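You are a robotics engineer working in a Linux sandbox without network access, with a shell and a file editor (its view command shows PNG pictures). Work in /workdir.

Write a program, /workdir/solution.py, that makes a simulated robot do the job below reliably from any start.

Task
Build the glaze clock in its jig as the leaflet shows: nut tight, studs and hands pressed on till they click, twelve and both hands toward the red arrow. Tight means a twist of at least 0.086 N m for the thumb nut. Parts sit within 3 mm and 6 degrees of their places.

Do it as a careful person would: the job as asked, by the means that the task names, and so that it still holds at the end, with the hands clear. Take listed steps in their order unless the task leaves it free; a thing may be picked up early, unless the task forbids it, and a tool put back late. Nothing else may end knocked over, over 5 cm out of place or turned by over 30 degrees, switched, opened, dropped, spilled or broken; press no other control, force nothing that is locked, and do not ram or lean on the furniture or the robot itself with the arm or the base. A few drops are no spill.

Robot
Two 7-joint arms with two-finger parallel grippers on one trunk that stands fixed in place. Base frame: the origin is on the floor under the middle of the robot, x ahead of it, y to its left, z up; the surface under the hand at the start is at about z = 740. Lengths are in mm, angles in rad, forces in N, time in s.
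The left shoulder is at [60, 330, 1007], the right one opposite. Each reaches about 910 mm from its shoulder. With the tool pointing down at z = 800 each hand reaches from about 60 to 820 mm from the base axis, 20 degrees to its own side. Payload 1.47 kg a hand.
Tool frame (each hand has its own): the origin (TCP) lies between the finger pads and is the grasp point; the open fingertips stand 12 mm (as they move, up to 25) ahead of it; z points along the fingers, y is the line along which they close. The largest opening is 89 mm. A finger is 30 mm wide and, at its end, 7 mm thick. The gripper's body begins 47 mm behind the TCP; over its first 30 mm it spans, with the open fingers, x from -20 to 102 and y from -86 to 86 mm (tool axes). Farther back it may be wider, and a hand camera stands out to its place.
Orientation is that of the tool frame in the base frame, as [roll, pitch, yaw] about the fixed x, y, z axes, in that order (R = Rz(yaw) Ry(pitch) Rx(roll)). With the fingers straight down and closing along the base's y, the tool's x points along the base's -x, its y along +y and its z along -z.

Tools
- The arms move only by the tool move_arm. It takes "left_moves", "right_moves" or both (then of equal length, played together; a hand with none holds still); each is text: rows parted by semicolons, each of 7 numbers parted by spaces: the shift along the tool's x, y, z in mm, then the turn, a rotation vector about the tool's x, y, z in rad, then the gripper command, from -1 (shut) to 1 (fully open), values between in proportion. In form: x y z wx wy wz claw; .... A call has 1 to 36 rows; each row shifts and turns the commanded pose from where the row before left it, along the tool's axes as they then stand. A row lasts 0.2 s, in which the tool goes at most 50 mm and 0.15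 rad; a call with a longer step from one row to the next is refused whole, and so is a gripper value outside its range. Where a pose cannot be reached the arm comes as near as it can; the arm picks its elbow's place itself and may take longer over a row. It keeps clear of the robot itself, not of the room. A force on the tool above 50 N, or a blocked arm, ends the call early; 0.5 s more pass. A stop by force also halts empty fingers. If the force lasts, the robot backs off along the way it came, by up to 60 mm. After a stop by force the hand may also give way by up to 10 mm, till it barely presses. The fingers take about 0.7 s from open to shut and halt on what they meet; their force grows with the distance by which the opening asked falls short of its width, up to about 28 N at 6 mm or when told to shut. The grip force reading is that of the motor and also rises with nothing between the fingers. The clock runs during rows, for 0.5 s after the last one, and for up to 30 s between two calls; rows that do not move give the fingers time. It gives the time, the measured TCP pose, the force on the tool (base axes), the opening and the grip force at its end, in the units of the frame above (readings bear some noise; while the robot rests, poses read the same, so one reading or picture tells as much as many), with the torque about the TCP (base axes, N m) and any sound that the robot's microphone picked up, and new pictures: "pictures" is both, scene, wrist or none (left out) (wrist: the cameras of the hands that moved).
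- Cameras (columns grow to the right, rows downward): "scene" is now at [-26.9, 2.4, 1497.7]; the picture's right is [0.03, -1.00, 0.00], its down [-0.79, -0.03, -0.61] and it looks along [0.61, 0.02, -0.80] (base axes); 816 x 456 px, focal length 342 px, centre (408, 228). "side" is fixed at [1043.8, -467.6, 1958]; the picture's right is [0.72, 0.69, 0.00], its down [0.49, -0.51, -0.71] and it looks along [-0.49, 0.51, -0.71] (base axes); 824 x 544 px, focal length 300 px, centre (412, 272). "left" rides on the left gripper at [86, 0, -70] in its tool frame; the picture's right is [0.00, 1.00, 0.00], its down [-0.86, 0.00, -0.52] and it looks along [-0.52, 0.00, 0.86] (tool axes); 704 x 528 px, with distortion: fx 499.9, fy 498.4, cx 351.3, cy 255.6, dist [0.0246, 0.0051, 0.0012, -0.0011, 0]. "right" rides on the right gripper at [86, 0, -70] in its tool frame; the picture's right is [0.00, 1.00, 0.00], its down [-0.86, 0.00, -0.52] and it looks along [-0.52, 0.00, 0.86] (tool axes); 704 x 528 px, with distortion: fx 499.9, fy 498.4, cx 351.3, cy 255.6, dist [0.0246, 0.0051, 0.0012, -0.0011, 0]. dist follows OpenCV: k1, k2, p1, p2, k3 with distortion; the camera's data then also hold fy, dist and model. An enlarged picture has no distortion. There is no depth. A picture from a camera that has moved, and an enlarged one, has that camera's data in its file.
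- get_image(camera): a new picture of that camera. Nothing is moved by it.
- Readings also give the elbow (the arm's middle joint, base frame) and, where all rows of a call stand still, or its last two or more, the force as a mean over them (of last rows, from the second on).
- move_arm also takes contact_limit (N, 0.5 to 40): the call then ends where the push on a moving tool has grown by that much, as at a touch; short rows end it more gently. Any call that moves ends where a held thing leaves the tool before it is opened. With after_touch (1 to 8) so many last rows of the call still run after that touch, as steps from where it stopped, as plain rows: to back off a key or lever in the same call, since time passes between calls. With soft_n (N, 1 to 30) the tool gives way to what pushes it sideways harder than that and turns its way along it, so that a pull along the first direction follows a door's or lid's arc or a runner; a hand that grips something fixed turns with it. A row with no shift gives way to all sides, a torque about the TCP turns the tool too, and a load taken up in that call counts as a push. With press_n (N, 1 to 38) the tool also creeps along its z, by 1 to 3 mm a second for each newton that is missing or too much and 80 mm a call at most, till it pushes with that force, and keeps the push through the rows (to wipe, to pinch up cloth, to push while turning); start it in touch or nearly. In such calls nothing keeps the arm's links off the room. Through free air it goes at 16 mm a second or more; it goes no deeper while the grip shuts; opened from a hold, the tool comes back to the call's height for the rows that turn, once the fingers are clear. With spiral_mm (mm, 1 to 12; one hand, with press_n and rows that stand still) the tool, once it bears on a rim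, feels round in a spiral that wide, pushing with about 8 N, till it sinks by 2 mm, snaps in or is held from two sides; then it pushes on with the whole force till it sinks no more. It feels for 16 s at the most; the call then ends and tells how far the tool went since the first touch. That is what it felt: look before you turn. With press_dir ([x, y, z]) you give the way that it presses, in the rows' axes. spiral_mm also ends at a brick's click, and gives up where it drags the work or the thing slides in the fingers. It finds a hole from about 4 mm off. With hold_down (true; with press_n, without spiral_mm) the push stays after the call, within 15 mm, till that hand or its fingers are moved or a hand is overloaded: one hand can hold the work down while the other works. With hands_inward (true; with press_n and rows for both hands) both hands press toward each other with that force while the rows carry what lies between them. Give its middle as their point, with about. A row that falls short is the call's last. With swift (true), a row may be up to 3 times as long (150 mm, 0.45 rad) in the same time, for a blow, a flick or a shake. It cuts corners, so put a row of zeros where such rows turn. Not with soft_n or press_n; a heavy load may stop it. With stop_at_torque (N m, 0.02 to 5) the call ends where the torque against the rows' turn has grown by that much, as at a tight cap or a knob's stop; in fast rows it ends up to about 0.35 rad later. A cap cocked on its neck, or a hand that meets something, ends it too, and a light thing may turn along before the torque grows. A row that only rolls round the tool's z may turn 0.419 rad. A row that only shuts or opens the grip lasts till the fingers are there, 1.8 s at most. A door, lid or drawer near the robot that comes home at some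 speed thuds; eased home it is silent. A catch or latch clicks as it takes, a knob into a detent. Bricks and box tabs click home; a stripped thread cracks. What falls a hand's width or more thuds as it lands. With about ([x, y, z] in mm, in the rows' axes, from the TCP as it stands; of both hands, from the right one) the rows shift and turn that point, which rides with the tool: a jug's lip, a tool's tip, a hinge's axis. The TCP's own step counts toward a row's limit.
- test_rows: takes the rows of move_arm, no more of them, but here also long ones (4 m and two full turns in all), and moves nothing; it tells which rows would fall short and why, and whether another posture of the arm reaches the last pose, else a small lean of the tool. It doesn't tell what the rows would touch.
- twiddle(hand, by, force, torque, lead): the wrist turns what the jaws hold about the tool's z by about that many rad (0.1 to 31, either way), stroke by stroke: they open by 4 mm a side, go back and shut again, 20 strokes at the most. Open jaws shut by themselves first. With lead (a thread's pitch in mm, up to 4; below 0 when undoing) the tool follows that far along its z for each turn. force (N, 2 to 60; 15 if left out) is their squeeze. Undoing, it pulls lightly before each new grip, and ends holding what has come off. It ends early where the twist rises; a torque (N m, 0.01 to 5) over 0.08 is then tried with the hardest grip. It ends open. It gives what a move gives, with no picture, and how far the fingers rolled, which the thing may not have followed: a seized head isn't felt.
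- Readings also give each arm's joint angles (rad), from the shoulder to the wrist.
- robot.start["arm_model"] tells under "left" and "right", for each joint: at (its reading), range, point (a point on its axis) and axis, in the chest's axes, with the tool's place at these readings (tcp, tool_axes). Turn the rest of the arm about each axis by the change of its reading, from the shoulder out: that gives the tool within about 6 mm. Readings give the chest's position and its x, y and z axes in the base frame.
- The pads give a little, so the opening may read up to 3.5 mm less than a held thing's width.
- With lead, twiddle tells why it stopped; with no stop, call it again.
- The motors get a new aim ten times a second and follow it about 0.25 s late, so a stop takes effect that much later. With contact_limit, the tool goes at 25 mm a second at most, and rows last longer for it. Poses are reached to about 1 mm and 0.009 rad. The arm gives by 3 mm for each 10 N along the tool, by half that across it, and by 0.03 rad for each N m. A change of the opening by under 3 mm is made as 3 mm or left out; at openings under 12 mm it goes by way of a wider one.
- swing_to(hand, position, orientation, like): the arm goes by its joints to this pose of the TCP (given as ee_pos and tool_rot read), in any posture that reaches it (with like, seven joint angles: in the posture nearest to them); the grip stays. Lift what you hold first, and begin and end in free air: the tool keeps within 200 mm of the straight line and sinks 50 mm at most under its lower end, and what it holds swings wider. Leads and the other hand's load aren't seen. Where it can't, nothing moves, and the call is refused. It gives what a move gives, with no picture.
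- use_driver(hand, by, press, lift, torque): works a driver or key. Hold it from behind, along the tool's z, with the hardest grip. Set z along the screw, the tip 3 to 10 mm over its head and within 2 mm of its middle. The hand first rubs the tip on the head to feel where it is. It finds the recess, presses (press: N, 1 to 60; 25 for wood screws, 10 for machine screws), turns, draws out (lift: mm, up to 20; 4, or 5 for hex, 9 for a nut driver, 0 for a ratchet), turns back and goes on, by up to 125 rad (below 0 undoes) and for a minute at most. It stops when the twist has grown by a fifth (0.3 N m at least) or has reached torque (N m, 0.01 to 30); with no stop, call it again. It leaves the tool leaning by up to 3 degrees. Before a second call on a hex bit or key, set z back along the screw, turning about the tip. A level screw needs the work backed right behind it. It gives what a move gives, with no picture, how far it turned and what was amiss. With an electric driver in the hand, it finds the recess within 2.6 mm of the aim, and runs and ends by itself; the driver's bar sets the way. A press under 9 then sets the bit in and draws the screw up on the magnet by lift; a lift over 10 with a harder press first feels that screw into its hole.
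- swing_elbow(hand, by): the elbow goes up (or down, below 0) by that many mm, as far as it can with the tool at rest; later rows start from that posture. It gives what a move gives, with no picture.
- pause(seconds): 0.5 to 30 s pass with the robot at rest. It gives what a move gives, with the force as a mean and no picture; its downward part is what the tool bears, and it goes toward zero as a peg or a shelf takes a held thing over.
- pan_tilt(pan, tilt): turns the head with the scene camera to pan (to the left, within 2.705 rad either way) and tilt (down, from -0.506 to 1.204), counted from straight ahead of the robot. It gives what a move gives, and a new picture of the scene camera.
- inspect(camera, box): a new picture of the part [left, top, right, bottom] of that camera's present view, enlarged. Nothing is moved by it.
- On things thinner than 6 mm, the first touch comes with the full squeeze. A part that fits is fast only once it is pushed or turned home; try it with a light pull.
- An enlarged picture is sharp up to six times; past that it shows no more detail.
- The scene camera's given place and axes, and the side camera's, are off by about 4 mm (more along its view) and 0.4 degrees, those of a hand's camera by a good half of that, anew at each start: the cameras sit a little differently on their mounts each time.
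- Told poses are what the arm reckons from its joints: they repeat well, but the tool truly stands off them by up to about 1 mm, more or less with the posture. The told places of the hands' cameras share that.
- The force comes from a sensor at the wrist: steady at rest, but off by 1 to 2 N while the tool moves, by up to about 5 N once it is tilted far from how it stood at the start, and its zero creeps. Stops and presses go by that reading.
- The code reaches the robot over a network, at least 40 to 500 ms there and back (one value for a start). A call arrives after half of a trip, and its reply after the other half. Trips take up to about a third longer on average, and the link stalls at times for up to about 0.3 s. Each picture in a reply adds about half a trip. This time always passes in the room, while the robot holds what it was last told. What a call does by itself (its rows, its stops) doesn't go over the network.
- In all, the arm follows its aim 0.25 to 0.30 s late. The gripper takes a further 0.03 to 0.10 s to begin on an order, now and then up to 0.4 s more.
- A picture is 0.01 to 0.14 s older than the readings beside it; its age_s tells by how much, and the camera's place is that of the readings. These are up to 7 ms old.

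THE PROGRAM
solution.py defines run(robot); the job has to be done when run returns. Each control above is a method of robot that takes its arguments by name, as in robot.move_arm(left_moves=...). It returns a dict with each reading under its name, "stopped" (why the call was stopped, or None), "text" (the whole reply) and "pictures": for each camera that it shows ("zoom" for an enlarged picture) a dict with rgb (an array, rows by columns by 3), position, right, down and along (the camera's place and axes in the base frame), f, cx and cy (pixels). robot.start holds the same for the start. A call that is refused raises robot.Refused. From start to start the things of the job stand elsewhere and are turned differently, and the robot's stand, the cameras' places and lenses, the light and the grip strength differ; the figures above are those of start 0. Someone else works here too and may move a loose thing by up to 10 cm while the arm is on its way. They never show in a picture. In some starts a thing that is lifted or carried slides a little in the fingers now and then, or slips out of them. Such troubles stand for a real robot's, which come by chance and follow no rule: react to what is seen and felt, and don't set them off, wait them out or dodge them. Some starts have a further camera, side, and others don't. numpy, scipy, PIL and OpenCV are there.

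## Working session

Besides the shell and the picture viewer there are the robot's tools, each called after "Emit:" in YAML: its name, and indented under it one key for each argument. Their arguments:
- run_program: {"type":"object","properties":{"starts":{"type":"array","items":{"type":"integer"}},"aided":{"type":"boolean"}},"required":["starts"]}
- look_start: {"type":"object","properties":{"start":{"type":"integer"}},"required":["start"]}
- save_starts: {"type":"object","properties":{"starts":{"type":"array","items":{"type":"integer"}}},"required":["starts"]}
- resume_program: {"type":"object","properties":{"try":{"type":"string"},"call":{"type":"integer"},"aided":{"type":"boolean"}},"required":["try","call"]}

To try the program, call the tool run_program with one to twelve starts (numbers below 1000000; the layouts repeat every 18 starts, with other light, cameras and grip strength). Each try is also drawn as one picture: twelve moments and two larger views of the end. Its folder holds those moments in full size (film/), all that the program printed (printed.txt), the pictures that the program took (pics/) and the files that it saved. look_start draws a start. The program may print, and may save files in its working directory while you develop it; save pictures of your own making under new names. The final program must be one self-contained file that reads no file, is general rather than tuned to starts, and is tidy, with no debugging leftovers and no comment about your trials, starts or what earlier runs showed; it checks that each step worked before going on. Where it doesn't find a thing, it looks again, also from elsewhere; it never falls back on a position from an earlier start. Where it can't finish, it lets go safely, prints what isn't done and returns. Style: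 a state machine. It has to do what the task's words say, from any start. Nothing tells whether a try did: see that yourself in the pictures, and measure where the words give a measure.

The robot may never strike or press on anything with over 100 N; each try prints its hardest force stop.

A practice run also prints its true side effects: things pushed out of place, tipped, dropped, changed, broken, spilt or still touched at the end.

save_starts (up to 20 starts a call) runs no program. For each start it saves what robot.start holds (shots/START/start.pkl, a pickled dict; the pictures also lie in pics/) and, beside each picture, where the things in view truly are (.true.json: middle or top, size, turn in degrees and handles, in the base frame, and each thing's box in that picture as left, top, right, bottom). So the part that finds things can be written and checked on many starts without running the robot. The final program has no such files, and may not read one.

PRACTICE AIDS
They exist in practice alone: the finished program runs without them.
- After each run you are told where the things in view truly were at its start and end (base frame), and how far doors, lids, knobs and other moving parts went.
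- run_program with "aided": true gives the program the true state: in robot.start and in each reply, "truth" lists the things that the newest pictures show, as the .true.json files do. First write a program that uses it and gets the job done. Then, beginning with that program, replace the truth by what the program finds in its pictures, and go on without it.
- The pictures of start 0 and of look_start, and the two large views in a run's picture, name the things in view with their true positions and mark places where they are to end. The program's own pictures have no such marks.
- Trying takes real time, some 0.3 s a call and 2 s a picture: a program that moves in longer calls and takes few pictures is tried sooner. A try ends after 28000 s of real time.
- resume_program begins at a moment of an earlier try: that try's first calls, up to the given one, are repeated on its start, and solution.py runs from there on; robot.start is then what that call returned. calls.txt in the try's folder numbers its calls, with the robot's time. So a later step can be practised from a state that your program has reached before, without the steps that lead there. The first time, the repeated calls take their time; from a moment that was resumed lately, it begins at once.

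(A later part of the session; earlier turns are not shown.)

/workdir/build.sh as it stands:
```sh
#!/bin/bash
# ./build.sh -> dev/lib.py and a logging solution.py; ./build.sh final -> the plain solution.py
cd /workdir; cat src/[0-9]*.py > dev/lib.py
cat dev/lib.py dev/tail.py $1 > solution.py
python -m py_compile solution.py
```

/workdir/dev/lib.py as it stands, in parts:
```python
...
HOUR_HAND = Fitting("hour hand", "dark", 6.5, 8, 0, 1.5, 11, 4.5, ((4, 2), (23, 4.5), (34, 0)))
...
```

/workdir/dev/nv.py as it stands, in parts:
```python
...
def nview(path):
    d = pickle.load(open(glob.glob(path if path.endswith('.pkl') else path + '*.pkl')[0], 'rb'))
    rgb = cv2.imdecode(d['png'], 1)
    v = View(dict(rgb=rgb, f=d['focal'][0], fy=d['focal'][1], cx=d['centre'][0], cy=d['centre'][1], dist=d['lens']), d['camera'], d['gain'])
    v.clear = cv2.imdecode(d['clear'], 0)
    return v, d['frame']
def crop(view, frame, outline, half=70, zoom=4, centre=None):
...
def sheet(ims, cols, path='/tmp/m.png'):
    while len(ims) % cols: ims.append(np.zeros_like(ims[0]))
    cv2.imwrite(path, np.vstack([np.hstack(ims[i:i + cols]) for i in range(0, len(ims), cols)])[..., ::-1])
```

```bash
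cd /workdir && cat src/40_parts.py src/50_bench.py
```

```text
# --------------------------------------------------------------------------
# The things of the job: their shapes, and how to find them in pictures
# --------------------------------------------------------------------------

TABLE_Z = 740.0
HERE = np.eye(4)


@dataclass
class Sighting:
    """Where a picture shows a part, and how surely, from 0 to 1."""
    frame: np.ndarray = None
    merit: float = 0.0


@dataclass(eq=False)
class Board:
    """A wooden board on the table, with its frame in the middle of its top."""
    name: str
    half_x: float
    half_y: float
    thickness: float
    marks: tuple = ()         # more of its template
    standing: tuple = ()      # (x, y, half width, height) of what stands on it

    def template(self):
        return [("wood", grid(self.half_x - 5, self.half_y - 5, 36), 1.0),
                ("table", border(self.half_x + 13, self.half_y + 7, 25), 0.7), *self.marks]

    def outline(self, eye):
        top = Solid(HERE, self.half_x - 0.3, self.half_y - 0.3, 4, -1, -0.5)
        return hull_outline(eye, top.hull(), 8)

    def solids(self, frame):
        return [Solid(frame, self.half_x, self.half_y, 4, -self.thickness, 0)] + [
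            Solid(frame @ pose((x, y, 0)), half, half, 6, 0, height)
            for x, y, half, height in self.standing]

    def find(self, plan, yaws, allowed=True):
        frame, score = plan.match(self.template(), yaws, 4, allowed)
        frame = pose(plan.views[0].slide(place(frame), TABLE_Z + self.thickness), frame[:3, :3])
        fit = fit_outline(plan.views, frame, self.outline, [8, 8, 0, 0, 0, .12], [10, 6, 3, 2], 1.0)
        return fit.frame if score > 0.6 else None


POST_X, POST_YS, POST_HEIGHT = -20, (69, 23, -23, -69), 8.0
JIG = Board("jig", 110, 75, 12, (("red", [(93, -5), (93, 5), (97, 0)], 0.4),),
            ((0, 0, 38, 15), *[(x, y, 7, 16) for x in (-50, 50) for y in (-50, 50)]))
RACK = Board("rack", 41, 111, 12)
TRAY = Board("tray", 40, 94, 10, (("dark", [(-5, -23), (5, -23), (-5, -69), (10, -69)], 0.2),),
             tuple((POST_X, y, 6, POST_HEIGHT + 4) for y in POST_YS))
BOARDS = (JIG, RACK, TRAY)


def fit_resting(view, frame, outline):
    """Fits a large part that lies level or, failing that, with one side up on something."""
    level = fit_outline([view], frame, outline, [4, 4, .5, 0, 0, .1], [5, 3, 2, 1, 0.5])
    if level.share > 0.65:
        return level
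    askew = fit_outline([view], level.frame, outline, [4, 4, 6, .15, .15, .1], [6, 4, 3, 2, 1, 0.5])
    return askew if askew.share > level.share + 0.12 else level


CASE_HALF, CASE_HEIGHT = 28.0, 16.0
BUSH_RADIUS, BUSH_TOP = 4.0, 33.0
PIPE_RADIUS, PIPE_TOP = 2.65, 42.0
PIN_RADIUS, PIN_TOP = 1.5, 50.0


class Movement:
    """Its frame lies under its shaft, with x toward the hanger."""
    name = "movement"
    caught = 4.0
    play = (2, 2, 1.5, .03, .03, .08)         # how it may shift and turn in the fingers
    template = [("case", grid(23, 23, 12), 1.0), ("case", border(36, 36, 12), -0.8)]
    case = Solid(HERE, CASE_HALF, CASE_HALF, 6, 0.5, CASE_HEIGHT - 0.5).hull()
    stages = ((BUSH_RADIUS, CASE_HEIGHT, BUSH_TOP - 1), (PIPE_RADIUS, BUSH_TOP + 1, PIPE_TOP - 1),
              (PIN_RADIUS, PIPE_TOP + 1, PIN_TOP - 1))
    lettering = np.array([(x, y, CASE_HEIGHT) for x in (-19.5, -18, -16.5) for y in range(-18, 19)])

    def outline(self, eye):
        """The case, and the straight sides of the bush, the pipe and the pin."""
        shaft = joined([hull_outline(eye, turned_points([(radius, low), (radius, high)]), 0.8)
                        for radius, low, high in self.stages])
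        return joined([hull_outline(eye, self.case, 3), chosen(shaft, np.abs(shaft[1][:, 2]) > 0.9)])

    def solids(self, frame):
        return [Solid(frame, CASE_HALF, CASE_HALF, 6, 0, CASE_HEIGHT),
                Solid(frame @ pose(37 * X), 9, 10, 0, 0, CASE_HEIGHT),
                cylinder(frame, BUSH_RADIUS, 0, PIN_TOP)]

    def spot(self, views, low, high, floor, allowed):
        plan = Plan(views, low, high, floor + CASE_HEIGHT - 3, 2.0)
        top, score = plan.match(self.template, all_yaws(6)[:15], 2.0, allowed(plan))
        return pose(at_height(place(top), floor), top[:3, :3]) if score > 0.5 else None

    def measure(self, view, frame):
        """The lettering on the case lies opposite the hanger."""
        def brightness(frame):
            shade = view.colours(apply(frame, self.lettering)).min(1).reshape(3, -1).max(0)
            return np.sort(shade)[:-10].mean()

        fit = fit_resting(view, frame, self.outline)
        turns = [fit.frame @ flat_pose((0, 0, 0), yaw) for yaw in all_yaws(90)]
        return Sighting(max(turns, key=brightness), fit.share)


DIAL_THICKNESS = 6.4
RIM_INSIDE, RIM_OUTSIDE, RIM_TOP = 78.0, 86.0, 13.6
HOLE_CIRCLE, RING_RADIUS = 61.0, 12.5
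HOLES = np.array([HOLE_CIRCLE * toward(-hour * math.tau / 12) for hour in range(12)])


class Face:
    """Its frame lies in the middle of its dial, with x toward the twelve."""
    name = "face"
    caught = 5.0
    play = (2, 2, 6, .08, .08, .03)
    template = [(colour, ring(9, 4, hole), 1.0) for colour, hole in zip(HOURS, HOLES)]
    rings = joined([circle(hole, RING_RADIUS, 20) for hole in HOLES])

    def outline(self, eye):
        """The coloured rings, as far as the rim does not hide them."""
        at_rim = self.rings[0] + (eye - self.rings[0]) * RIM_TOP / max(eye[2], RIM_TOP + 1)
        return chosen(self.rings, np.hypot(at_rim[:, 0], at_rim[:, 1]) < RIM_INSIDE - 1.5)

    def solids(self, frame):
        return [cylinder(frame, RIM_OUTSIDE, -DIAL_THICKNESS, RIM_TOP)]

    def spot(self, views, low, high, floor, allowed):
        plan = Plan(views, low, high, floor + DIAL_THICKNESS, 2.5)
        frame, score = plan.match(self.template, all_yaws(5), 2.5, allowed(plan))
        return frame if score > 0.35 else None

    def measure(self, view, frame):
        fit = fit_resting(view, frame, self.outline)
        return Sighting(fit.frame, fit.share)


MOVEMENT, FACE = Movement(), Face()
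SHAFT_STAGES = ((BUSH_RADIUS, 0, 10.0), (PIPE_RADIUS, 11, 19.3), (PIN_RADIUS, 20, 27.3))


def shaft_outline(eye, lowest):
    """The shaft, from that height over the dial on."""
    parts = []
    for stage, (radius, low, high) in enumerate(SHAFT_STAGES):
        low = max(low, lowest)
        if high > low + 3:
            outline = hull_outline(eye, turned_points([(radius, low), (radius, high)]), 0.6)
            keep = outline[0][:, 2] > low + 0.5
            for radius, low, high in SHAFT_STAGES[stage + 1:]:
                keep &= ~behind(outline[0], eye, radius + 0.6, low - 1, high)
            parts.append(chosen(outline, keep))
    return joined(parts)


STUD_RADIUS, STUD_TOP = 8.0, 15.0
PEG_RADIUS, PEG_LENGTH = 3.4, 5.6
HEAD_POINTS = turned_points([(8, 0), (7.8, 10.5), (7.4, 12), (6.2, 13.6), (4.4, 14.5), (2, 15)])
PEG_POINTS = turned_points([(2.3, -PEG_LENGTH), (PEG_RADIUS, -3.8), (PEG_RADIUS, 0)], 16)
STUD_POINTS = np.concatenate([HEAD_POINTS, PEG_POINTS])
STUD_MIDDLE = 6.8 * Z
LYING = math.radians(91.5)
PEG_DOWN = np.diag([1.0, -1.0, -1.0])         # a stud's axes in a tool that points to its peg


def head_outline(eye):
    return hull_outline(eye, HEAD_POINTS, 1.0)


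def resting_stud(view, middle, yaw, tilt, floor):
    """A stud that touches the floor, with the middle of its head in line of sight with a point."""
    rotation = turn(yaw * Z) @ turn(tilt * Y)
    lowest = ((STUD_POINTS - STUD_MIDDLE) @ rotation[2]).min()
    return pose(view.slide(middle, floor - lowest) - rotation @ STUD_MIDDLE, rotation)


def stud_layer(tones, colour):
    own = 3 * tones.like(colour)
    rivals = sum(tones.like(paint) for paint in HOURS + BACKGROUND if paint != colour)
    return own / (own + rivals + 0.02)


class StudPatch:
    """The pixels round a stud, to judge how well a pose of it explains them."""

    def __init__(self, view, middle, colour):
        self.view = view
        self.step = view.scale(middle) / 2
        self.first = view.project(middle) - 36 * self.step
        span = np.arange(73) * self.step
        pixels = self.first + np.stack(np.meshgrid(span, span), -1)
        tones, shown = Tones(view.balanced(pixels)), view.shows(pixels)
        head, table = stud_layer(tones, colour), tones.bare_table()
        self.head = (head - 0.25 - 0.5 * table) * shown
        grey = tones.chance("grey", BACKGROUND + tuple(c for c in HOURS if c != "white"))
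        self.peg = self.head if colour == "white" else 2 * (grey - 0.35) * shown

    def region(self, frame, points):
        cells = (self.view.project(apply(frame, points)) - self.first) / self.step
        hull = cv2.convexHull(np.rint(16 * cells).astype(np.int32))
        return cv2.fillConvexPoly(np.zeros(self.head.shape, np.uint8), hull, 1, shift=4) > 0

    def score(self, frame):
        head, peg = self.region(frame, HEAD_POINTS), self.region(frame, PEG_POINTS)
        if apply(inverse(frame), place(self.view.camera))[2] < 0:
            head &= ~peg
        else:
            peg &= ~head
        return (self.head[head].sum() + self.peg[peg].sum()) / 700


class Stud:
    """Its frame lies in its shoulder, with z from the peg to the dome."""
    caught = 4.0
    play = (2, .3, 1, 0, .04, 0)

    def __init__(self, hour):
        self.colour, self.hole = HOURS[hour], HOLES[hour]
        self.name = self.colour + " stud"

    def outline(self, eye):
        head, peg = head_outline(eye), hull_outline(eye, PEG_POINTS, 0.7)
        peg = chosen(peg, (peg[0][:, 2] < -0.4) & ~behind(peg[0], eye, STUD_RADIUS + 0.4, 0, 12))
        hidden = behind(head[0], eye, PEG_RADIUS + 0.7, -PEG_LENGTH, 0.4)
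        return joined([chosen(head, ~hidden), peg])

    def solids(self, frame):
        return [cylinder(frame, STUD_RADIUS, 0, STUD_TOP - 1),
                cylinder(frame, PEG_RADIUS, -PEG_LENGTH, 0)]

    def fit_seated(self, view, seat):
        return fit_outline([view], seat, head_outline, [.3, .3, 3, 0, 0, 0], [3, 2, 1, 0.5])

    def fit(self, view, middle, floor):
        """Its pose where it rests about there, and a score for that; lying is the likeliest."""
        patch = StudPatch(view, middle, self.colour)
        results = []
        for tilt, step, tries in ((LYING, 15, 4), (0.8, 30, 1), (2.0, 20, 2), (2.6, 30, 2),
                                  (3.1, 360, 1)):
            lying = tilt == LYING
            spread = [0, 2, 2, .3, 0, 0] if lying else [2, 2, 2, .3, .2, 0]
            guesses = [resting_stud(view, middle, yaw, tilt, floor) for yaw in all_yaws(step)]
            for frame in sorted(guesses, key=patch.score, reverse=True)[:tries]:
                for reaches in ([2.5, 2, 1.5], [1.2, 0.8, 0.5]):
                    fit = fit_outline([view], frame, self.outline, spread, reaches)
                    axis = fit.frame[:3, 2]
                    frame = resting_stud(view, apply(fit.frame, STUD_MIDDLE), heading(axis),
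                                         LYING if lying else angle_between(axis, Z), floor)
                results.append((frame, patch.score(frame) + 0.6 * fit.share + 0.07 * lying))
        return max(results, key=lambda result: result[1])


STUDS = tuple(Stud(hour) for hour in range(12))


def spot_studs(plan, studs, allowed, possible):
    """Gives each of these studs the spot that suits its colour best, and no spot to two.

    allowed marks the cells that may show a stud, possible those where its middle may lie.
    """
    scores = [plan.spots(stud_layer(plan.tones, stud.colour) * plan.seen * allowed, 7, 11, 15)
              * possible for stud in studs]
    peaks = [peak for score in scores for peak in plan.peaks(score, 4, 14)]
    spots = []
    for point, _ in sorted(peaks, key=lambda peak: -peak[1]):
        if all(flat_distance(point, spot) > 11 for spot in spots):
            spots.append(point)
    near = np.ones((5, 5), np.uint8)
    merit = np.array([cv2.dilate(score, near)[plan.index(spots)] for score in scores])
    rows, columns = linear_sum_assignment(-np.log(np.maximum(merit, 0) + 0.05))
    return [(studs[row], spots[column], merit[row, column]) for row, column in zip(rows, columns)]


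BLADE_HEIGHT = 2.5


@dataclass(eq=False)
class Fitting:
    """A part that goes onto the shaft; its frame lies under its hub, with x along a blade."""
    name: str
    paint: str
    radius: float
    height: float
    hole: float           # radius of the hole in its top
    tips: float           # height of the fingertips over its underside when it is held
    seat: float           # height of its place over the dial
    caught: float         # it stops lower than this over its place once the shaft is in its hole
    blade: tuple = ()     # (distance from the hub's middle, half width)

    def outline(self, eye):
        hub = hull_outline(eye, turned_points([(self.radius, 0), (self.radius, self.height)]), 1.2)
        if self.hole:
            return joined([hub, circle(self.height * Z, self.hole, 14)])
        if not self.blade:
            return hub
        blade = hull_outline(eye, np.array([(x, side * half, BLADE_HEIGHT) for x, half in self.blade
                                            for side in (-1, 1)]), 1.5)
        return joined([chosen(hub, (hub[0][:, 0] < 0) | (np.abs(hub[0][:, 1]) > 3)),
                       chosen(blade, (blade[0][:, 0] > self.radius + 2)
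                              & ~behind(blade[0], eye, self.radius + 1, 0, self.height))])

    def solids(self, frame):
        solids = [cylinder(frame, self.radius, 0, self.height)]
        if self.blade:
            half = self.blade[-1][0] / 2
            solids.append(Solid(frame @ pose(half * X), half, 4, 4, 1, BLADE_HEIGHT + 0.5))
        return solids

    @property
    def play(self):
        return 1.5, .3, .7, 0, .03, .05 if self.blade else 0

    @property
    def template(self):
        parts = [(self.paint, ring(0.72 * self.radius, 8), 1.0),
                 (self.paint, ring(self.radius + 4, 12), -0.8)]
        if self.blade:
            along = np.linspace(14, self.blade[-1][0] - 8, 5)
            parts += [("dark", [(x, 0) for x in along], 1.0),
                      ("dark", [(x, y) for x in along for y in (-9, 9)], -0.8)]
        return parts

    def spot(self, views, low, high, floor, allowed):
        plan = Plan(views, low, high, floor + self.height / 2, 1.5)
        top, score = plan.match(self.template, all_yaws(6 if self.blade else 360), 1.2, allowed(plan))
        return pose(at_height(place(top), floor), top[:3, :3]) if score > 0.45 else None

    def measure(self, view, frame):
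        fit = fit_outline([view], frame, self.outline, [3, 3, 0, 0, 0, .1 if self.blade else 0],
                          [4, 2, 1, 0.5])
        return Sighting(fit.frame, fit.share)

    def fit_seated(self, view, seat):
        """It may sit on its seat, or be caught higher up the shaft."""
        fits = [fit_outline([view], lifted(seat, up), self.outline,
                            [.3, .3, 3, 0, 0, .1 if self.blade else 0], [3, 2, 1, 0.5])
                for up in (0, 5, 10)]
        return fits[0] if fits[0].share > 0.55 else max(fits, key=lambda fit: fit.share)


WASHER = Fitting("washer", "brass", 12, 2, 0, -2.2, 0, 5.5)
NUT = Fitting("nut", "brass", 9.6, 8, 4.2, 1.5, 2, 7.3)
HOUR_HAND = Fitting("hour hand", "dark", 6.5, 8, 0, 1.5, 11, 4.5, ((4, 2), (23, 4.5), (34, 0)))
MINUTE_HAND = Fitting("minute hand", "brass", 6.5, 10, 0, 1.5, 20, 4, ((4, 1.7), (35, 3), (50, 0)))
FITTINGS = (WASHER, NUT, HOUR_HAND, MINUTE_HAND)

LEAFLET_ORDER = (MOVEMENT, FACE, WASHER, NUT, *STUDS, HOUR_HAND, MINUTE_HAND)


# --------------------------------------------------------------------------
# What lies where on the bench
# --------------------------------------------------------------------------

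WORK_LOW, WORK_HIGH = np.array([-228.0, -530.0]), np.array([230.0, 530.0])   # from the jig


class Leaflets:
    """The tall cards behind the work, by the ground that they cover or hide."""

    def __init__(self, plan, taken):
        free = cv2.morphologyEx(np.uint8((plan.layer("table") > 0.5) | taken), cv2.MORPH_OPEN,
                                np.ones((5, 5), np.uint8))
        _, labels, stats, _ = cv2.connectedComponentsWithStats(free)
        table = labels == 1 + stats[1:, cv2.CC_STAT_AREA].argmax()
        beyond = np.cumsum(table[::-1], axis=0)[::-1] == 0
        beyond[:len(beyond) // 2] = False
        beyond = cv2.morphologyEx(np.uint8(beyond), cv2.MORPH_OPEN, np.ones((1, 19), np.uint8))
        self.plan = plan
        self.depth = plan.cell * (cv2.distanceTransform(beyond, cv2.DIST_L2, 5)
                                  - cv2.distanceTransform(1 - beyond, cv2.DIST_L2, 5))

    def distance(self, points):
        """They lean, so something high may come a little way over their feet."""
        lean = np.clip((points[..., 2] - TABLE_Z) / 2.3, 0, 30)
        outside = np.maximum(points[..., 0] - self.plan.points[-1, 0, 0], 0)
        return lean - self.depth[self.plan.index(points)] - outside


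class Bench:
    """The last known frame of every thing that no hand holds, and the room that they leave."""

    def __init__(self):
        self.frames = {}
        self.fitted = []
        self.leaflets = None
        self.shaft = np.zeros(3)          # where it comes through the dial, in the face's frame

    def __getitem__(self, thing):
        return self.frames[thing]

    def __setitem__(self, thing, frame):
        self.frames[thing] = frame

    def solids_of(self, things):
        return [solid for thing in things for solid in thing.solids(self[thing])]

    def solids(self, without=()):
        return self.solids_of(thing for thing in self.frames if thing not in without)

    def loose_studs(self):
        return [stud for stud in STUDS if stud not in self.fitted]

    def area(self):
        return self[JIG][:2, 3] + WORK_LOW, self[JIG][:2, 3] + WORK_HIGH

    def clearance(self, points, without=()):
        """The distance of each point from the nearest thing, the table itself aside."""
        room = np.full(points.shape[:-1], 60.0)
        flat = points.reshape(-1, 3)
        low, high = flat.min(0), flat.max(0)
        for solid in self.solids(without):
            outside = np.maximum(np.maximum(low - place(solid.frame), place(solid.frame) - high), 0)
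            if np.linalg.norm(outside) < math.hypot(solid.half_x, solid.half_y) + 80:
                room = np.minimum(room, solid.distance(points))
        return room if self.leaflets is None else np.minimum(room, self.leaflets.distance(points))

    def cover(self, plan, without=(), above=TABLE_Z, margin=1.0):
        """The cells of a plan that things higher than that stand on or hide."""
        taken = np.zeros(plan.seen.shape, bool)
        for solid in self.solids(without):
            hull = solid.hull(margin)
            if hull[:, 2].max() > above + 1:
                taken |= plan.covered(hull)
        return taken

    def floors(self):
        """What a loose part may lie on: the table (None), a board or the dial."""
        return [None] + [thing for thing in (*BOARDS, FACE) if thing in self.frames]

    def floor_height(self, floor):
        return TABLE_Z if floor is None else self[floor][2, 3]

    def floor_under(self, point):
        under = [floor for floor in self.floors()[1:] if self.floor_height(floor) < point[2] and
                 floor.solids(self[floor])[0].distance(at_height(point, self[floor][2, 3] - 3)) < 0]
        return max(under, key=self.floor_height, default=None)

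    def on_floor(self, point):
        return at_height(point, self.floor_height(self.floor_under(point + Z)))

    def seat_on_face(self, part):
        return apply(self[FACE], part.hole if part in STUDS else self.shaft + part.seat * Z)

    def face_error(self):
        return wrap(yaw_of(self[FACE]) - yaw_of(self[JIG]))

    def ground(self, plan, floor, part):
        """The cells of a plan where that floor lies open to view, but for loose studs and a part."""
        if floor is None:
            low, high = self.area()
            inside = np.all((plan.points[..., :2] > low) & (plan.points[..., :2] < high), -1)
            inside &= self.leaflets.distance(at_height(plan.points, TABLE_Z)) > -18
        else:
            level = at_height(plan.points, self.floor_height(floor) - 3)
            inside = floor.solids(self[floor])[0].distance(level) < 0
        hidden = self.cover(plan, (part, floor, *self.loose_studs()), self.floor_height(floor))
        return inside & ~hidden

    def spot_studs(self, views, low, high, floor):
        plan = Plan(views, low, high, self.floor_height(floor) + STUD_RADIUS, 1.5)
        possible = plan.disc_mean(plan.seen, 13) > 0.9
        if floor is None:
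            possible &= plan.disc_mean(plan.layer("table"), 24) > 0.12
            possible &= self.leaflets.distance(plan.points) > -3
        return spot_studs(plan, self.loose_studs(), self.ground(plan, floor, None), possible)

    def take_stock(self, views):
        """Notes roughly where the loose parts lie, from far pictures."""
        for fitting, y in zip(FITTINGS, POST_YS):
            self[fitting] = self[TRAY] @ pose((POST_X, y, POST_HEIGHT))
        self.map_leaflets(views)
        for part in (FACE, MOVEMENT):
            frame = part.spot(views, *self.area(), TABLE_Z,
                              lambda plan: self.ground(plan, None, part))
            if frame is not None:
                self[part] = frame
                self.map_leaflets(views)
        for stud, spot, merit in self.spot_studs(views, *self.area(), None):
            note(f"stud {stud.name} {np.round(spot)} {merit:.2f}")
            if merit > 0.5:
                self[stud] = pose(spot - STUD_MIDDLE)

    def map_leaflets(self, views):
        plan = Plan(views, *self.area(), TABLE_Z + 1, 2)
        self.leaflets = Leaflets(plan, self.cover(plan, STUDS))

    def see_studs(self, view, centre, half, floor=None, wanted=None):
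        """Notes the loose studs that a near picture shows, but gives the sighting of a wanted one."""
        sighting = Sighting()
        for stud, spot, merit in self.spot_studs([view], centre[:2] - half, centre[:2] + half, floor):
            known = stud in self.frames
            expected = known and flat_distance(spot, place(self[stud])) < 25
            if stud is not wanted and floor is not None:
                continue
            if merit > (0.35 if expected or stud is wanted else 0.85 if known else 0.7):
                frame, score = stud.fit(view, spot, self.floor_height(floor))
                note(f"      saw {stud.name} {np.round(place(frame), 1)} axis {np.round(frame[:3, 2], 2)} merit {merit:.2f} score {score:.2f}")
                if score > 0.9 and stud is wanted:
                    sighting = Sighting(frame, merit)
                elif score > 0.9:
                    self[stud] = frame
        return sighting

    def see_on(self, floor, view, part, centre, half):
        if part in STUDS:
            return self.see_studs(view, centre, half, floor, part)
        frame = part.spot([view], centre[:2] - half, centre[:2] + half, self.floor_height(floor),
                          lambda plan: self.ground(plan, floor, part))
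        return Sighting() if frame is None else part.measure(view, frame)

    def see(self, view, part, centre, half):
        """The best sighting of a loose part in a near picture, on the table or else on a thing."""
        best = self.see_on(None, view, part, centre, half)
        for floor in self.floors()[1:]:
            near = floor.solids(self[floor])[0].distance(centre) < half
            if best.merit < 0.5 and near and floor is not part:
                best = max(best, self.see_on(floor, view, part, centre, half),
                           key=lambda sighting: sighting.merit)
        return best
```

```bash
cd /workdir && cat src/00_head.py src/10_geometry.py src/30_calibration.py dev/tail.py dev/sum.py dev/nv.py
```

```text
"""Builds the glaze clock in its jig, as a state machine.

Lengths are in mm and angles in rad.  A pose is a 4 x 4 matrix in the base frame.
"""
import copy
import math
from collections import Counter
from dataclasses import dataclass
from enum import Enum, auto
from itertools import product

import cv2
import numpy as np
from scipy.optimize import linear_sum_assignment
from scipy.spatial.transform import Rotation

# --------------------------------------------------------------------------
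# Geometry
# --------------------------------------------------------------------------

X, Y, Z = np.eye(3)


def unit(v):
    v = np.asarray(v, float)
    return v / np.maximum(np.linalg.norm(v, axis=-1, keepdims=True), 1e-12)


def wrap(angle):
    return (angle + math.pi) % math.tau - math.pi


def turn(vector):
    """The rotation matrix of a rotation vector."""
    return cv2.Rodrigues(np.asarray(vector, float))[0]


def turn_vector(matrix):
    return Rotation.from_matrix(matrix).as_rotvec()


def turn_onto(a, b):
    """The least rotation that takes direction a to direction b."""
    axis = np.cross(a, b)
    return turn(unit(axis) * math.atan2(np.linalg.norm(axis), np.dot(a, b)))


def angle_between(a, b):
    return math.acos(np.clip(unit(a) @ unit(b), -1, 1))


def heading(v):
    return math.atan2(v[1], v[0])


def toward(angle):
    return np.array([math.cos(angle), math.sin(angle), 0.0])


def pose(position=(0, 0, 0), rotation=np.eye(3)):
    matrix = np.eye(4)
    matrix[:3, :3], matrix[:3, 3] = rotation, position
    return matrix


def flat_pose(position, yaw):
    return pose(position, turn(yaw * Z))


def inverse(frame):
    return pose(-frame[:3, :3].T @ frame[:3, 3], frame[:3, :3].T)


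def apply(frame, points):
    return np.asarray(points, float) @ frame[:3, :3].T + frame[:3, 3]


def place(frame):
    return frame[:3, 3].copy()


def yaw_of(frame):
    return heading(frame[:3, 0])


def shifted(frame, by):
    return pose(frame[:3, 3] + by, frame[:3, :3])


def lifted(frame, by):
    return shifted(frame, by * Z)


def upright(frame):
    return flat_pose(place(frame), yaw_of(frame))


def flat_distance(a, b):
    return math.hypot(a[0] - b[0], a[1] - b[1])


def pointing_down(yaw, pitch=0.0):
    """Tool axes with the camera's side toward yaw; a pitch swings the fingers to that side."""
    return turn(yaw * Z) @ np.diag([1.0, -1.0, -1.0]) @ turn(pitch * Y)


def grid(half_x, half_y, step):
    spans = [np.linspace(-half, half, int(2 * half / step) + 2) for half in (half_x, half_y)]
    return np.stack(np.meshgrid(*spans), -1).reshape(-1, 2)


def border(half_x, half_y, step):
    points = grid(half_x, half_y, step)
    return points[(np.abs(points) > np.array([half_x, half_y]) - 0.1).any(1)]


def at_height(points, z):
    points = np.asarray(points, float)[..., :2]
    return np.concatenate([points, np.full_like(points[..., :1], z)], -1)


def ring(radius, count, centre=(0, 0, 0)):
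    angle = (np.arange(count) + 0.5) * math.tau / count
    return np.asarray(centre, float) + radius * np.c_[np.cos(angle), np.sin(angle), 0 * angle]


def turned_points(profile, count=32):
    """Points on a turned part whose profile lists (radius, height)."""
    return np.concatenate([ring(radius, count, height * Z) for radius, height in profile])


@dataclass
class Solid:
    """A prism with rounded corners along the z of its frame; a cylinder is one, too."""
    frame: np.ndarray
    half_x: float
    half_y: float
    corner: float
    low: float
    high: float

    def distance(self, points):
        local = apply(inverse(self.frame), points)
        x = np.abs(local[..., 0]) - self.half_x + self.corner
        y = np.abs(local[..., 1]) - self.half_y + self.corner
        across = (np.hypot(np.maximum(x, 0), np.maximum(y, 0))
                  + np.minimum(np.maximum(x, y), 0) - self.corner)
        along = np.maximum(local[..., 2] - self.high, self.low - local[..., 2])
        return (np.hypot(np.maximum(across, 0), np.maximum(along, 0))
                + np.minimum(np.maximum(across, along), 0))

    def hull(self, margin=0.0):
        x, y = self.half_x - self.corner, self.half_y - self.corner
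        centres = {(i * x, j * y, z) for i in (-1, 1) for j in (-1, 1) for z in (self.low, self.high)}
        return apply(self.frame, np.concatenate([ring(self.corner + margin, 16, centre)
                                                 for centre in sorted(centres)]))


def cylinder(frame, radius, low, high):
    return Solid(frame, radius, radius, radius, low, high)


# --------------------------------------------------------------------------
# The gripper, and where its camera really sits
# --------------------------------------------------------------------------

FULL_OPENING = 89.0
FINGER_HALF_WIDTH = 16.0
FINGER_THICKNESS = 7.0
CAMERA_LOOK = math.asin(0.5172)
NOMINAL_MOUNT = pose((85.65, 0, -70.3), turn(-CAMERA_LOOK * Y) @ turn(math.pi / 2 * Z))


def tip_ahead(opening):
    """How far the fingertips stand ahead of the TCP at this opening."""
    return math.sqrt(55.0 ** 2 - (opening / 2 - 9.0) ** 2) - 30.0


def finger_corners(opening, side):
    """Points in the tool frame whose convex hull holds one finger."""
    return np.array([(x, side * (opening / 2 + out), tip_ahead(opening) - back)
                     for x in (-FINGER_HALF_WIDTH, FINGER_HALF_WIDTH)
                     for out, back in ((0, 0), (FINGER_THICKNESS, 0), (0, 60), (24, 60))])


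def hand_points(opening, fine=True):
    """Points on the fingers, the gripper's body, its camera and the wrist, in the tool frame."""
    tip, inner = tip_ahead(opening), opening / 2
    across = np.linspace(-FINGER_HALF_WIDTH, FINGER_HALF_WIDTH, 9 if fine else 3)
    points = [(x, side * (inner + out), tip) for side in (-1, 1) for x in across
              for out in (0, FINGER_THICKNESS / 2, FINGER_THICKNESS)]
    points += [(x, side * (inner + out), tip - back) for side in (-1, 1) for x in across[::2]
               for back in ((4, 8, 13, 20, 30, 45) if fine else (45,))
               for out in (0, FINGER_THICKNESS + 0.2 * back)]
    points += [(x, side * (inner + 42), z) for side in (-1, 1) for x in (-20, 20) for z in (-47, -80)]
    points += [(x, y, z) for x in (70, 103) for y in (-22, 22) for z in (-47, -90)]
    points += [(-70, y, z) for y in (-20, 20) for z in (-85, -150)]
    points += [55 * toward(yaw) + z * Z for yaw in np.arange(8) * math.tau / 8
               for z in (-77, -170, -280)]
    return np.array(points)


def finger_outline(side):
    """The straight edges of a fully open finger, as its own camera sees them."""
    pad, back = side * FULL_OPENING / 2, side * (FULL_OPENING / 2 + 6.46)
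    return joined([line((-9.5, pad, 10.8), (11.5, pad, 10.8), 14),
                   line((-14.5, pad, 5), (-14.5, pad, -9), 12),
                   line((16.5, back, 7), (16.5, back, -3), 12),
                   line((14, pad + side * 3.5, 11.8), (14, pad + side * 6, 11.8), 5)])


def find_mount(picture):
    """The camera's pose in the tool frame, from a picture of the open fingers."""
    view = View(picture, NOMINAL_MOUNT)
    shade = np.log(view.smooth.max(2) + 10)
    shifts = np.stack(np.meshgrid(*[np.arange(-28.0, 29.0)] * 2), -1).reshape(-1, 1, 2)
    found = []
    for side in (-1, 1):
        pixels, normals = outline_pixels(view, np.eye(4), finger_outline(side))
        contrast = (view.sample(pixels + shifts + 1.5 * normals, shade)
                    - view.sample(pixels + shifts - 1.5 * normals, shade))
        shift = shifts[np.minimum(np.abs(contrast), 0.8).mean(1).argmax()]
        found.append((finger_outline(side)[0][26:], pixels[26:] + shift))
    points, pixels = joined(found)
    across = np.eye(3) - np.einsum("ni,nj->nij", *[unit(view.ray(pixels))] * 2)
    eye = np.linalg.solve(across.sum(0), np.einsum("nij,nj->i", across, points))
    view.camera = pose(eye, NOMINAL_MOUNT[:3, :3])
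    both = joined([finger_outline(-1), finger_outline(1)])
    fit = fit_outline([view], np.eye(4), lambda _: both, [2, 2, 2, .004, .004, .004],
                      [0.8, 0.5, 0.3, 0.3], tolerance=0.15)
    return inverse(fit.frame) @ view.camera, fit.share




# ---- development only ----
import traceback, pickle, time as _time
_log = open("log.txt", "w", buffering=1)
_count = [0]
def note(text, view=None, fit=None, outline=None):
    if view is not None:
        frame = fit.frame if isinstance(fit, Fit) else fit
        views = view
        im = view.rgb.copy()
        if frame is not None and outline is not None:
            pts = outline(apply(inverse(frame), place(view.camera)))[0]
            px = view.project(apply(frame, pts))
            for p, ok in zip(px, view.shows(px)):
                cv2.circle(im, (int(p[0]), int(p[1])), 0, (255, 0, 255) if ok else (0, 255, 255), -1)
        _count[0] += 1
        name = "n%03d_%s" % (_count[0], text.replace(" ", "_")[:30])
        cv2.imwrite(name + ".jpg", im[..., ::-1], [cv2.IMWRITE_JPEG_QUALITY, 92])
        with open(name + ".pkl", "wb") as f:
            pickle.dump(dict(png=cv2.imencode(".jpg", view.rgb, [cv2.IMWRITE_JPEG_QUALITY, 98, cv2.IMWRITE_JPEG_SAMPLING_FACTOR, cv2.IMWRITE_JPEG_SAMPLING_FACTOR_444])[1], clear=cv2.imencode(".png", view.clear)[1], camera=view.camera, gain=view.gain, focal=view.focal, centre=view.centre, lens=view.lens, frame=frame), f)
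        text = name + (" share %.2f/%d" % (fit.share, fit.seen) if isinstance(fit, Fit) else "") + (" at %s" % np.round(place(frame), 1) if frame is not None else "")
    _log.write(text + "\n")
_call = Arm.call
_READ = ("time_s", "left_", "right_", "chest", "head pan", "left joints", "right joints", "stops so far")
def _logged(self, control, **a):
    r = _call(self, control, **a)
    if control not in ("get_image", "inspect"):
        s = self.side
        extra = " | ".join(l for l in r["text"].split("\n") if l and not l.startswith(_READ))
        opts = {k: v for k, v in a.items() if not k.endswith("_moves") and k not in ("hand", "position", "orientation", "like", "press_dir")}
        n = a[s + "_moves"].count(";") + 1 if s + "_moves" in a else ""
        _log.write(f"   {r['time_s']:.1f} {s[0]} {control[:4]}{n} {opts or ''} p{r[s + '_ee_pos']} w{r[s + '_width']} F{r[s + '_ft_force']} q3={r[s + '_joint angles'][2]} {extra}\n")
    return r
Arm.call = _logged
_run = run
def run(robot):
    try:
        _run(robot)
    except Exception:
        note(traceback.format_exc()); print("crashed")
"""Short digest of run logs: python dev/sum.py 009"""
import sys, glob, re
for d in sorted(glob.glob(f'/workdir/runs/{sys.argv[1]}_*')):
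    L=open(d+'/log.txt').read().split('\n'); state=''; out=[]; t=''
    states=[l for l in L if l.startswith('== ')]
    for i,l in enumerate(L):
        if l.startswith('== '): state=l[3:]
        m=re.match(r'\s+(\d+\.\d) [lr] ',l)
        if m: t=m.group(1)
        if l.startswith('!!'): out.append(f'  L{i+1} t{t} {state}: {l[3:110]}')
        if l.startswith('== ') and l.split()[1] in ('SEARCH','PUSH_HOME','TURN_FACE'): out.append(f'  L{i+1} t{t} {state}')
        if 'Traceback' in l or 'Error' in l: out.append(f'  L{i+1} {l[:150]}')
        if 'heard' in l and 'snap' not in l: out.append(f'  L{i+1} t{t} {state}: {l[l.index("heard"):][:60]}')
        if 'left the' in l and not l.startswith('!!'): out.append(f'  L{i+1} t{t} {state}: {l[-90:]}')
    yaws=[float(l.split()[-1]) for l in L if 'face shift' in l]
    rubs=sum("'press_n': 5" in l for l in L)
    fin=[l.strip()[4:] for l in L if l.strip().startswith('yaw ')]
    print(d[14:], f't={t} shifts={sum("TAKE_STUD" in s for s in states)-sum("HAND_OVER" in s for s in states)} rubs={rubs} faceyaw={yaws[:1]}..{yaws[-1:]} hands={fin}')
    print('\n'.join(out[:int(sys.argv[2]) if len(sys.argv)>2 else 14])) if out else None
"""Loads the views saved by note()."""
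import sys, glob, pickle; sys.path.insert(0, '/workdir/dev')
import lib; from lib import *
lib.note = lambda *a, **k: None
def nview(path):
    d = pickle.load(open(glob.glob(path if path.endswith('.pkl') else path + '*.pkl')[0], 'rb'))
    rgb = cv2.imdecode(d['png'], 1)
    v = View(dict(rgb=rgb, f=d['focal'][0], fy=d['focal'][1], cx=d['centre'][0], cy=d['centre'][1], dist=d['lens']), d['camera'], d['gain'])
    v.clear = cv2.imdecode(d['clear'], 0)
    return v, d['frame']
def crop(view, frame, outline, half=70, zoom=4, centre=None):
    c = view.project(place(frame) if centre is None else centre); x0, y0 = (c - half).astype(int)
    M = np.float32([[zoom, 0, -x0 * zoom + (zoom - 1) / 2], [0, zoom, -y0 * zoom + (zoom - 1) / 2]])
    im = cv2.warpAffine(view.rgb, M, (2 * half * zoom, 2 * half * zoom), flags=cv2.INTER_CUBIC)
    if outline is not None:
        pts = outline(apply(inverse(frame), place(view.camera)))[0]
        px = view.project(apply(frame, pts))
        for p, ok in zip((px - (x0, y0)) * zoom, view.shows(px)):
            cv2.circle(im, (int(p[0]), int(p[1])), 1, (255, 0, 255) if ok else (0, 255, 255), -1)
    return im
def sheet(ims, cols, path='/tmp/m.png'):
    while len(ims) % cols: ims.append(np.zeros_like(ims[0]))
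    cv2.imwrite(path, np.vstack([np.hstack(ims[i:i + cols]) for i in range(0, len(ims), cols)])[..., ::-1])
```

```bash
cd /workdir && d=$(ls -d runs/009_*38*) && grep -n "leant" $d/log.txt | head -3 | cut -c1-260; n=$(grep -n "leant" $d/log.txt | head -1 | cut -d: -f1); sed -n "$((n-42)),$((n+3))p" $d/log.txt | cut -c1-170; for r in runs/009_*; do echo $r; grep -o "[lr] move.*q3=[-0-9.]*" $r/log.txt | sed 's/ move.*q3=/ /' | awk '{a=$2<0?-$2:$2; n[$1]++; if(a>0.3)b[$1]++; if(a>0.5)c[$1]++; if(a>0.8)d[$1]++} END{for(k in n)print k,n[k],b[k],c[k],d[k]}'; done
```

```text
463:   609.8 r move1  p[572.6, -368.9, 793.0] w26.7 F[-0.1, 0.0, -0.1] q3=-1.072 the right forearm leant on something, up to 19 N
464:   610.8 r move1  p[572.8, -368.9, 792.9] w26.7 F[-0.1, 0.0, -0.1] q3=-1.073 the right forearm leant on something, up to 20 N
465:   611.8 r move1  p[572.8, -369.2, 792.7] w26.7 F[-0.2, -0.2, -0.1] q3=-1.073 the right forearm leant on something, up to 32 N | hardest press of base, trunk or arm so far: 32 N
   566.2 l move1  p[491.6, 4.0, 838.8] w22.4 F[-0.4, -0.1, 0.4] q3=-0.972 
== CHECK_PART yellow stud
   567.2 l move1  p[493.4, 3.1, 852.6] w50.5 F[-1.0, -0.8, 0.3] q3=-0.984 
      face shift [ 0.18  0.42 -0.04] share 0.88/130 yaw 0.011
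      shaft [-0.02 -0.73  0.  ] share 0.96/45
n040_check_yellow_stud share 0.84/56 at [495.8  -1.6 774.7]
      sits [-0.11  0.09  0.01] 0.000
== NEXT_PART yellow stud
== LOCATE green stud
   570.7 l move11  p[298.9, 419.3, 961.9] w50.5 F[-0.9, -0.5, 0.8] q3=-2.641 
   571.7 l move1  p[299.3, 419.2, 962.1] w50.5 F[-0.6, -0.9, 0.7] q3=-2.635 
   572.8 l move1  p[300.0, 419.9, 959.7] w50.5 F[-0.9, -0.4, 0.7] q3=-2.641 
   577.2 l swin  p[299.9, 420.3, 959.6] w50.5 F[-0.8, -0.7, 0.8] q3=-0.003 
   580.8 r move9  p[569.4, -295.5, 818.6] w88.8 F[-0.2, 0.1, 0.2] q3=-0.199 
      saw green stud [ 624.5 -293.6  748. ] axis [-0.95 -0.31 -0.03] merit 0.93 score 1.55
      saw blue stud [ 562.9 -233.3  751. ] axis [ 0.89 -0.28 -0.34] merit 0.77 score 1.22
n041_located_green_stud at [ 624.5 -293.6  748. ]
== TAKE_STUD green stud
      grip cost 4.4 -> 24.4 room -1.7 right slide 0.0 width 17.9 gap 9 lean 0.75 roll -0.01
   585.7 r move7  p[610.8, -294.9, 828.0] w54.8 F[-0.2, 0.0, -0.8] q3=-0.916 
n042_take_green_stud share 0.89/71 at [ 624.5 -293.2  748. ]
      moved by [0.01 0.48 0.  ]
   587.5 r move1  p[610.9, -294.9, 828.4] w26.7 F[0.1, -0.1, -0.5] q3=-0.918 
   588.8 r move2  p[611.2, -295.4, 791.1] w26.7 F[0.1, 0.5, 0.2] q3=-0.874 
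   591.0 r move7 {'contact_limit': 5.0} p[612.0, -294.9, 771.0] w26.7 F[-0.1, 0.4, 0.0] q3=-0.845 
   592.2 r move1  p[611.8, -295.0, 771.4] w15.7 F[-0.6, -0.2, 1.0] q3=-0.846 
   596.4 r move16  p[559.6, -370.8, 792.8] w15.1 F[0.4, 0.6, -0.1] q3=-0.965 
   599.0 r move8 {'contact_limit': 3} p[558.8, -370.9, 771.8] w15.1 F[0.3, 0.3, 0.3] q3=-0.913 stopped in row 8 (right hand): the force on the tool changed by as much as 
   600.3 r move1  p[558.7, -370.9, 771.7] w24.0 F[0.1, 0.5, -0.4] q3=-0.913 
   601.3 r move1  p[558.9, -370.7, 817.5] w24.0 F[0.1, -0.2, 0.3] q3=-1.002 
== NEXT_PART green stud
== LOCATE green stud
   603.4 r move5  p[534.6, -366.7, 829.0] w88.8 F[0.3, 0.6, -0.2] q3=-1.087 
      saw green stud [ 576.1 -369.   748. ] axis [-1.   -0.   -0.03] merit 0.96 score 1.51
n043_located_green_stud at [ 576.1 -369.   748. ]
== TAKE_STUD green stud
      grip cost 0.8 -> 37.2 room -4.0 right slide 0.0 width 15.9 gap 9 lean 0.00 roll 0.08
      grip cost 0.9 -> 0.9 room 7.0 right slide 0.0 width 17.9 gap 9 lean 0.00 roll -0.18
   606.9 r move9  p[569.3, -368.5, 796.3] w54.8 F[-0.1, -0.1, -0.1] q3=-1.077 
n044_take_green_stud share 0.86/73 at [ 576.1 -368.7  748. ]
      moved by [0.03 0.36 0.  ]
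   608.7 r move1  p[569.2, -368.4, 796.4] w26.7 F[0.1, -0.1, -0.3] q3=-1.077 
   609.8 r move1  p[572.6, -368.9, 793.0] w26.7 F[-0.1, 0.0, -0.1] q3=-1.072 the right forearm leant on something, up to 19 N
   610.8 r move1  p[572.8, -368.9, 792.9] w26.7 F[-0.1, 0.0, -0.1] q3=-1.073 the right forearm leant on something, up to 20 N
   611.8 r move1  p[572.8, -369.2, 792.7] w26.7 F[-0.2, -0.2, -0.1] q3=-1.073 the right forearm leant on something, up to 32 N | hardest press of base, trunk or arm so fa
   612.8 r move1  p[572.9, -369.2, 792.7] w26.7 F[-0.3, -0.3, -0.1] q3=-1.072 the right forearm leant on something, up to 33 N | hardest press of base, trunk or arm so fa
runs/009_start36
l 274 165 64 15
r 265 73 25 6
runs/009_start37
l 345 209 117 23
r 343 294 220 62
runs/009_start38
l 103 55 53 28
r 229 196 178 131
runs/009_start44
l 311 167 92 32
r 257 158 92 24
```

```bash
cd /workdir && ./build.sh && ls runs/009_start36/n*check_hour* runs/009_start37/n*check_hour* runs/009_start44/n*check_hour* | grep pkl; python - <<'E'
import sys; sys.path.insert(0,'dev')
from nv import *
ims=[]
for s in (36,37,44):
    for p in sorted(glob.glob(f'runs/009_start{s}/n*check_hour*.pkl'))[-1:]:
        v,f=nview(p); ims.append(crop(v,f,HOUR_HAND.outline,half=50,zoom=4)); ims.append(crop(v,f,None,half=50,zoom=4))
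sheet(ims[::2]+ims[1::2],3)
E
```

```text
runs/009_start36/n101_check_hour_hand.pkl
runs/009_start37/n119_check_hour_hand.pkl
runs/009_start44/n103_check_hour_hand.pkl
runs/009_start44/n104_check_hour_hand.pkl
```

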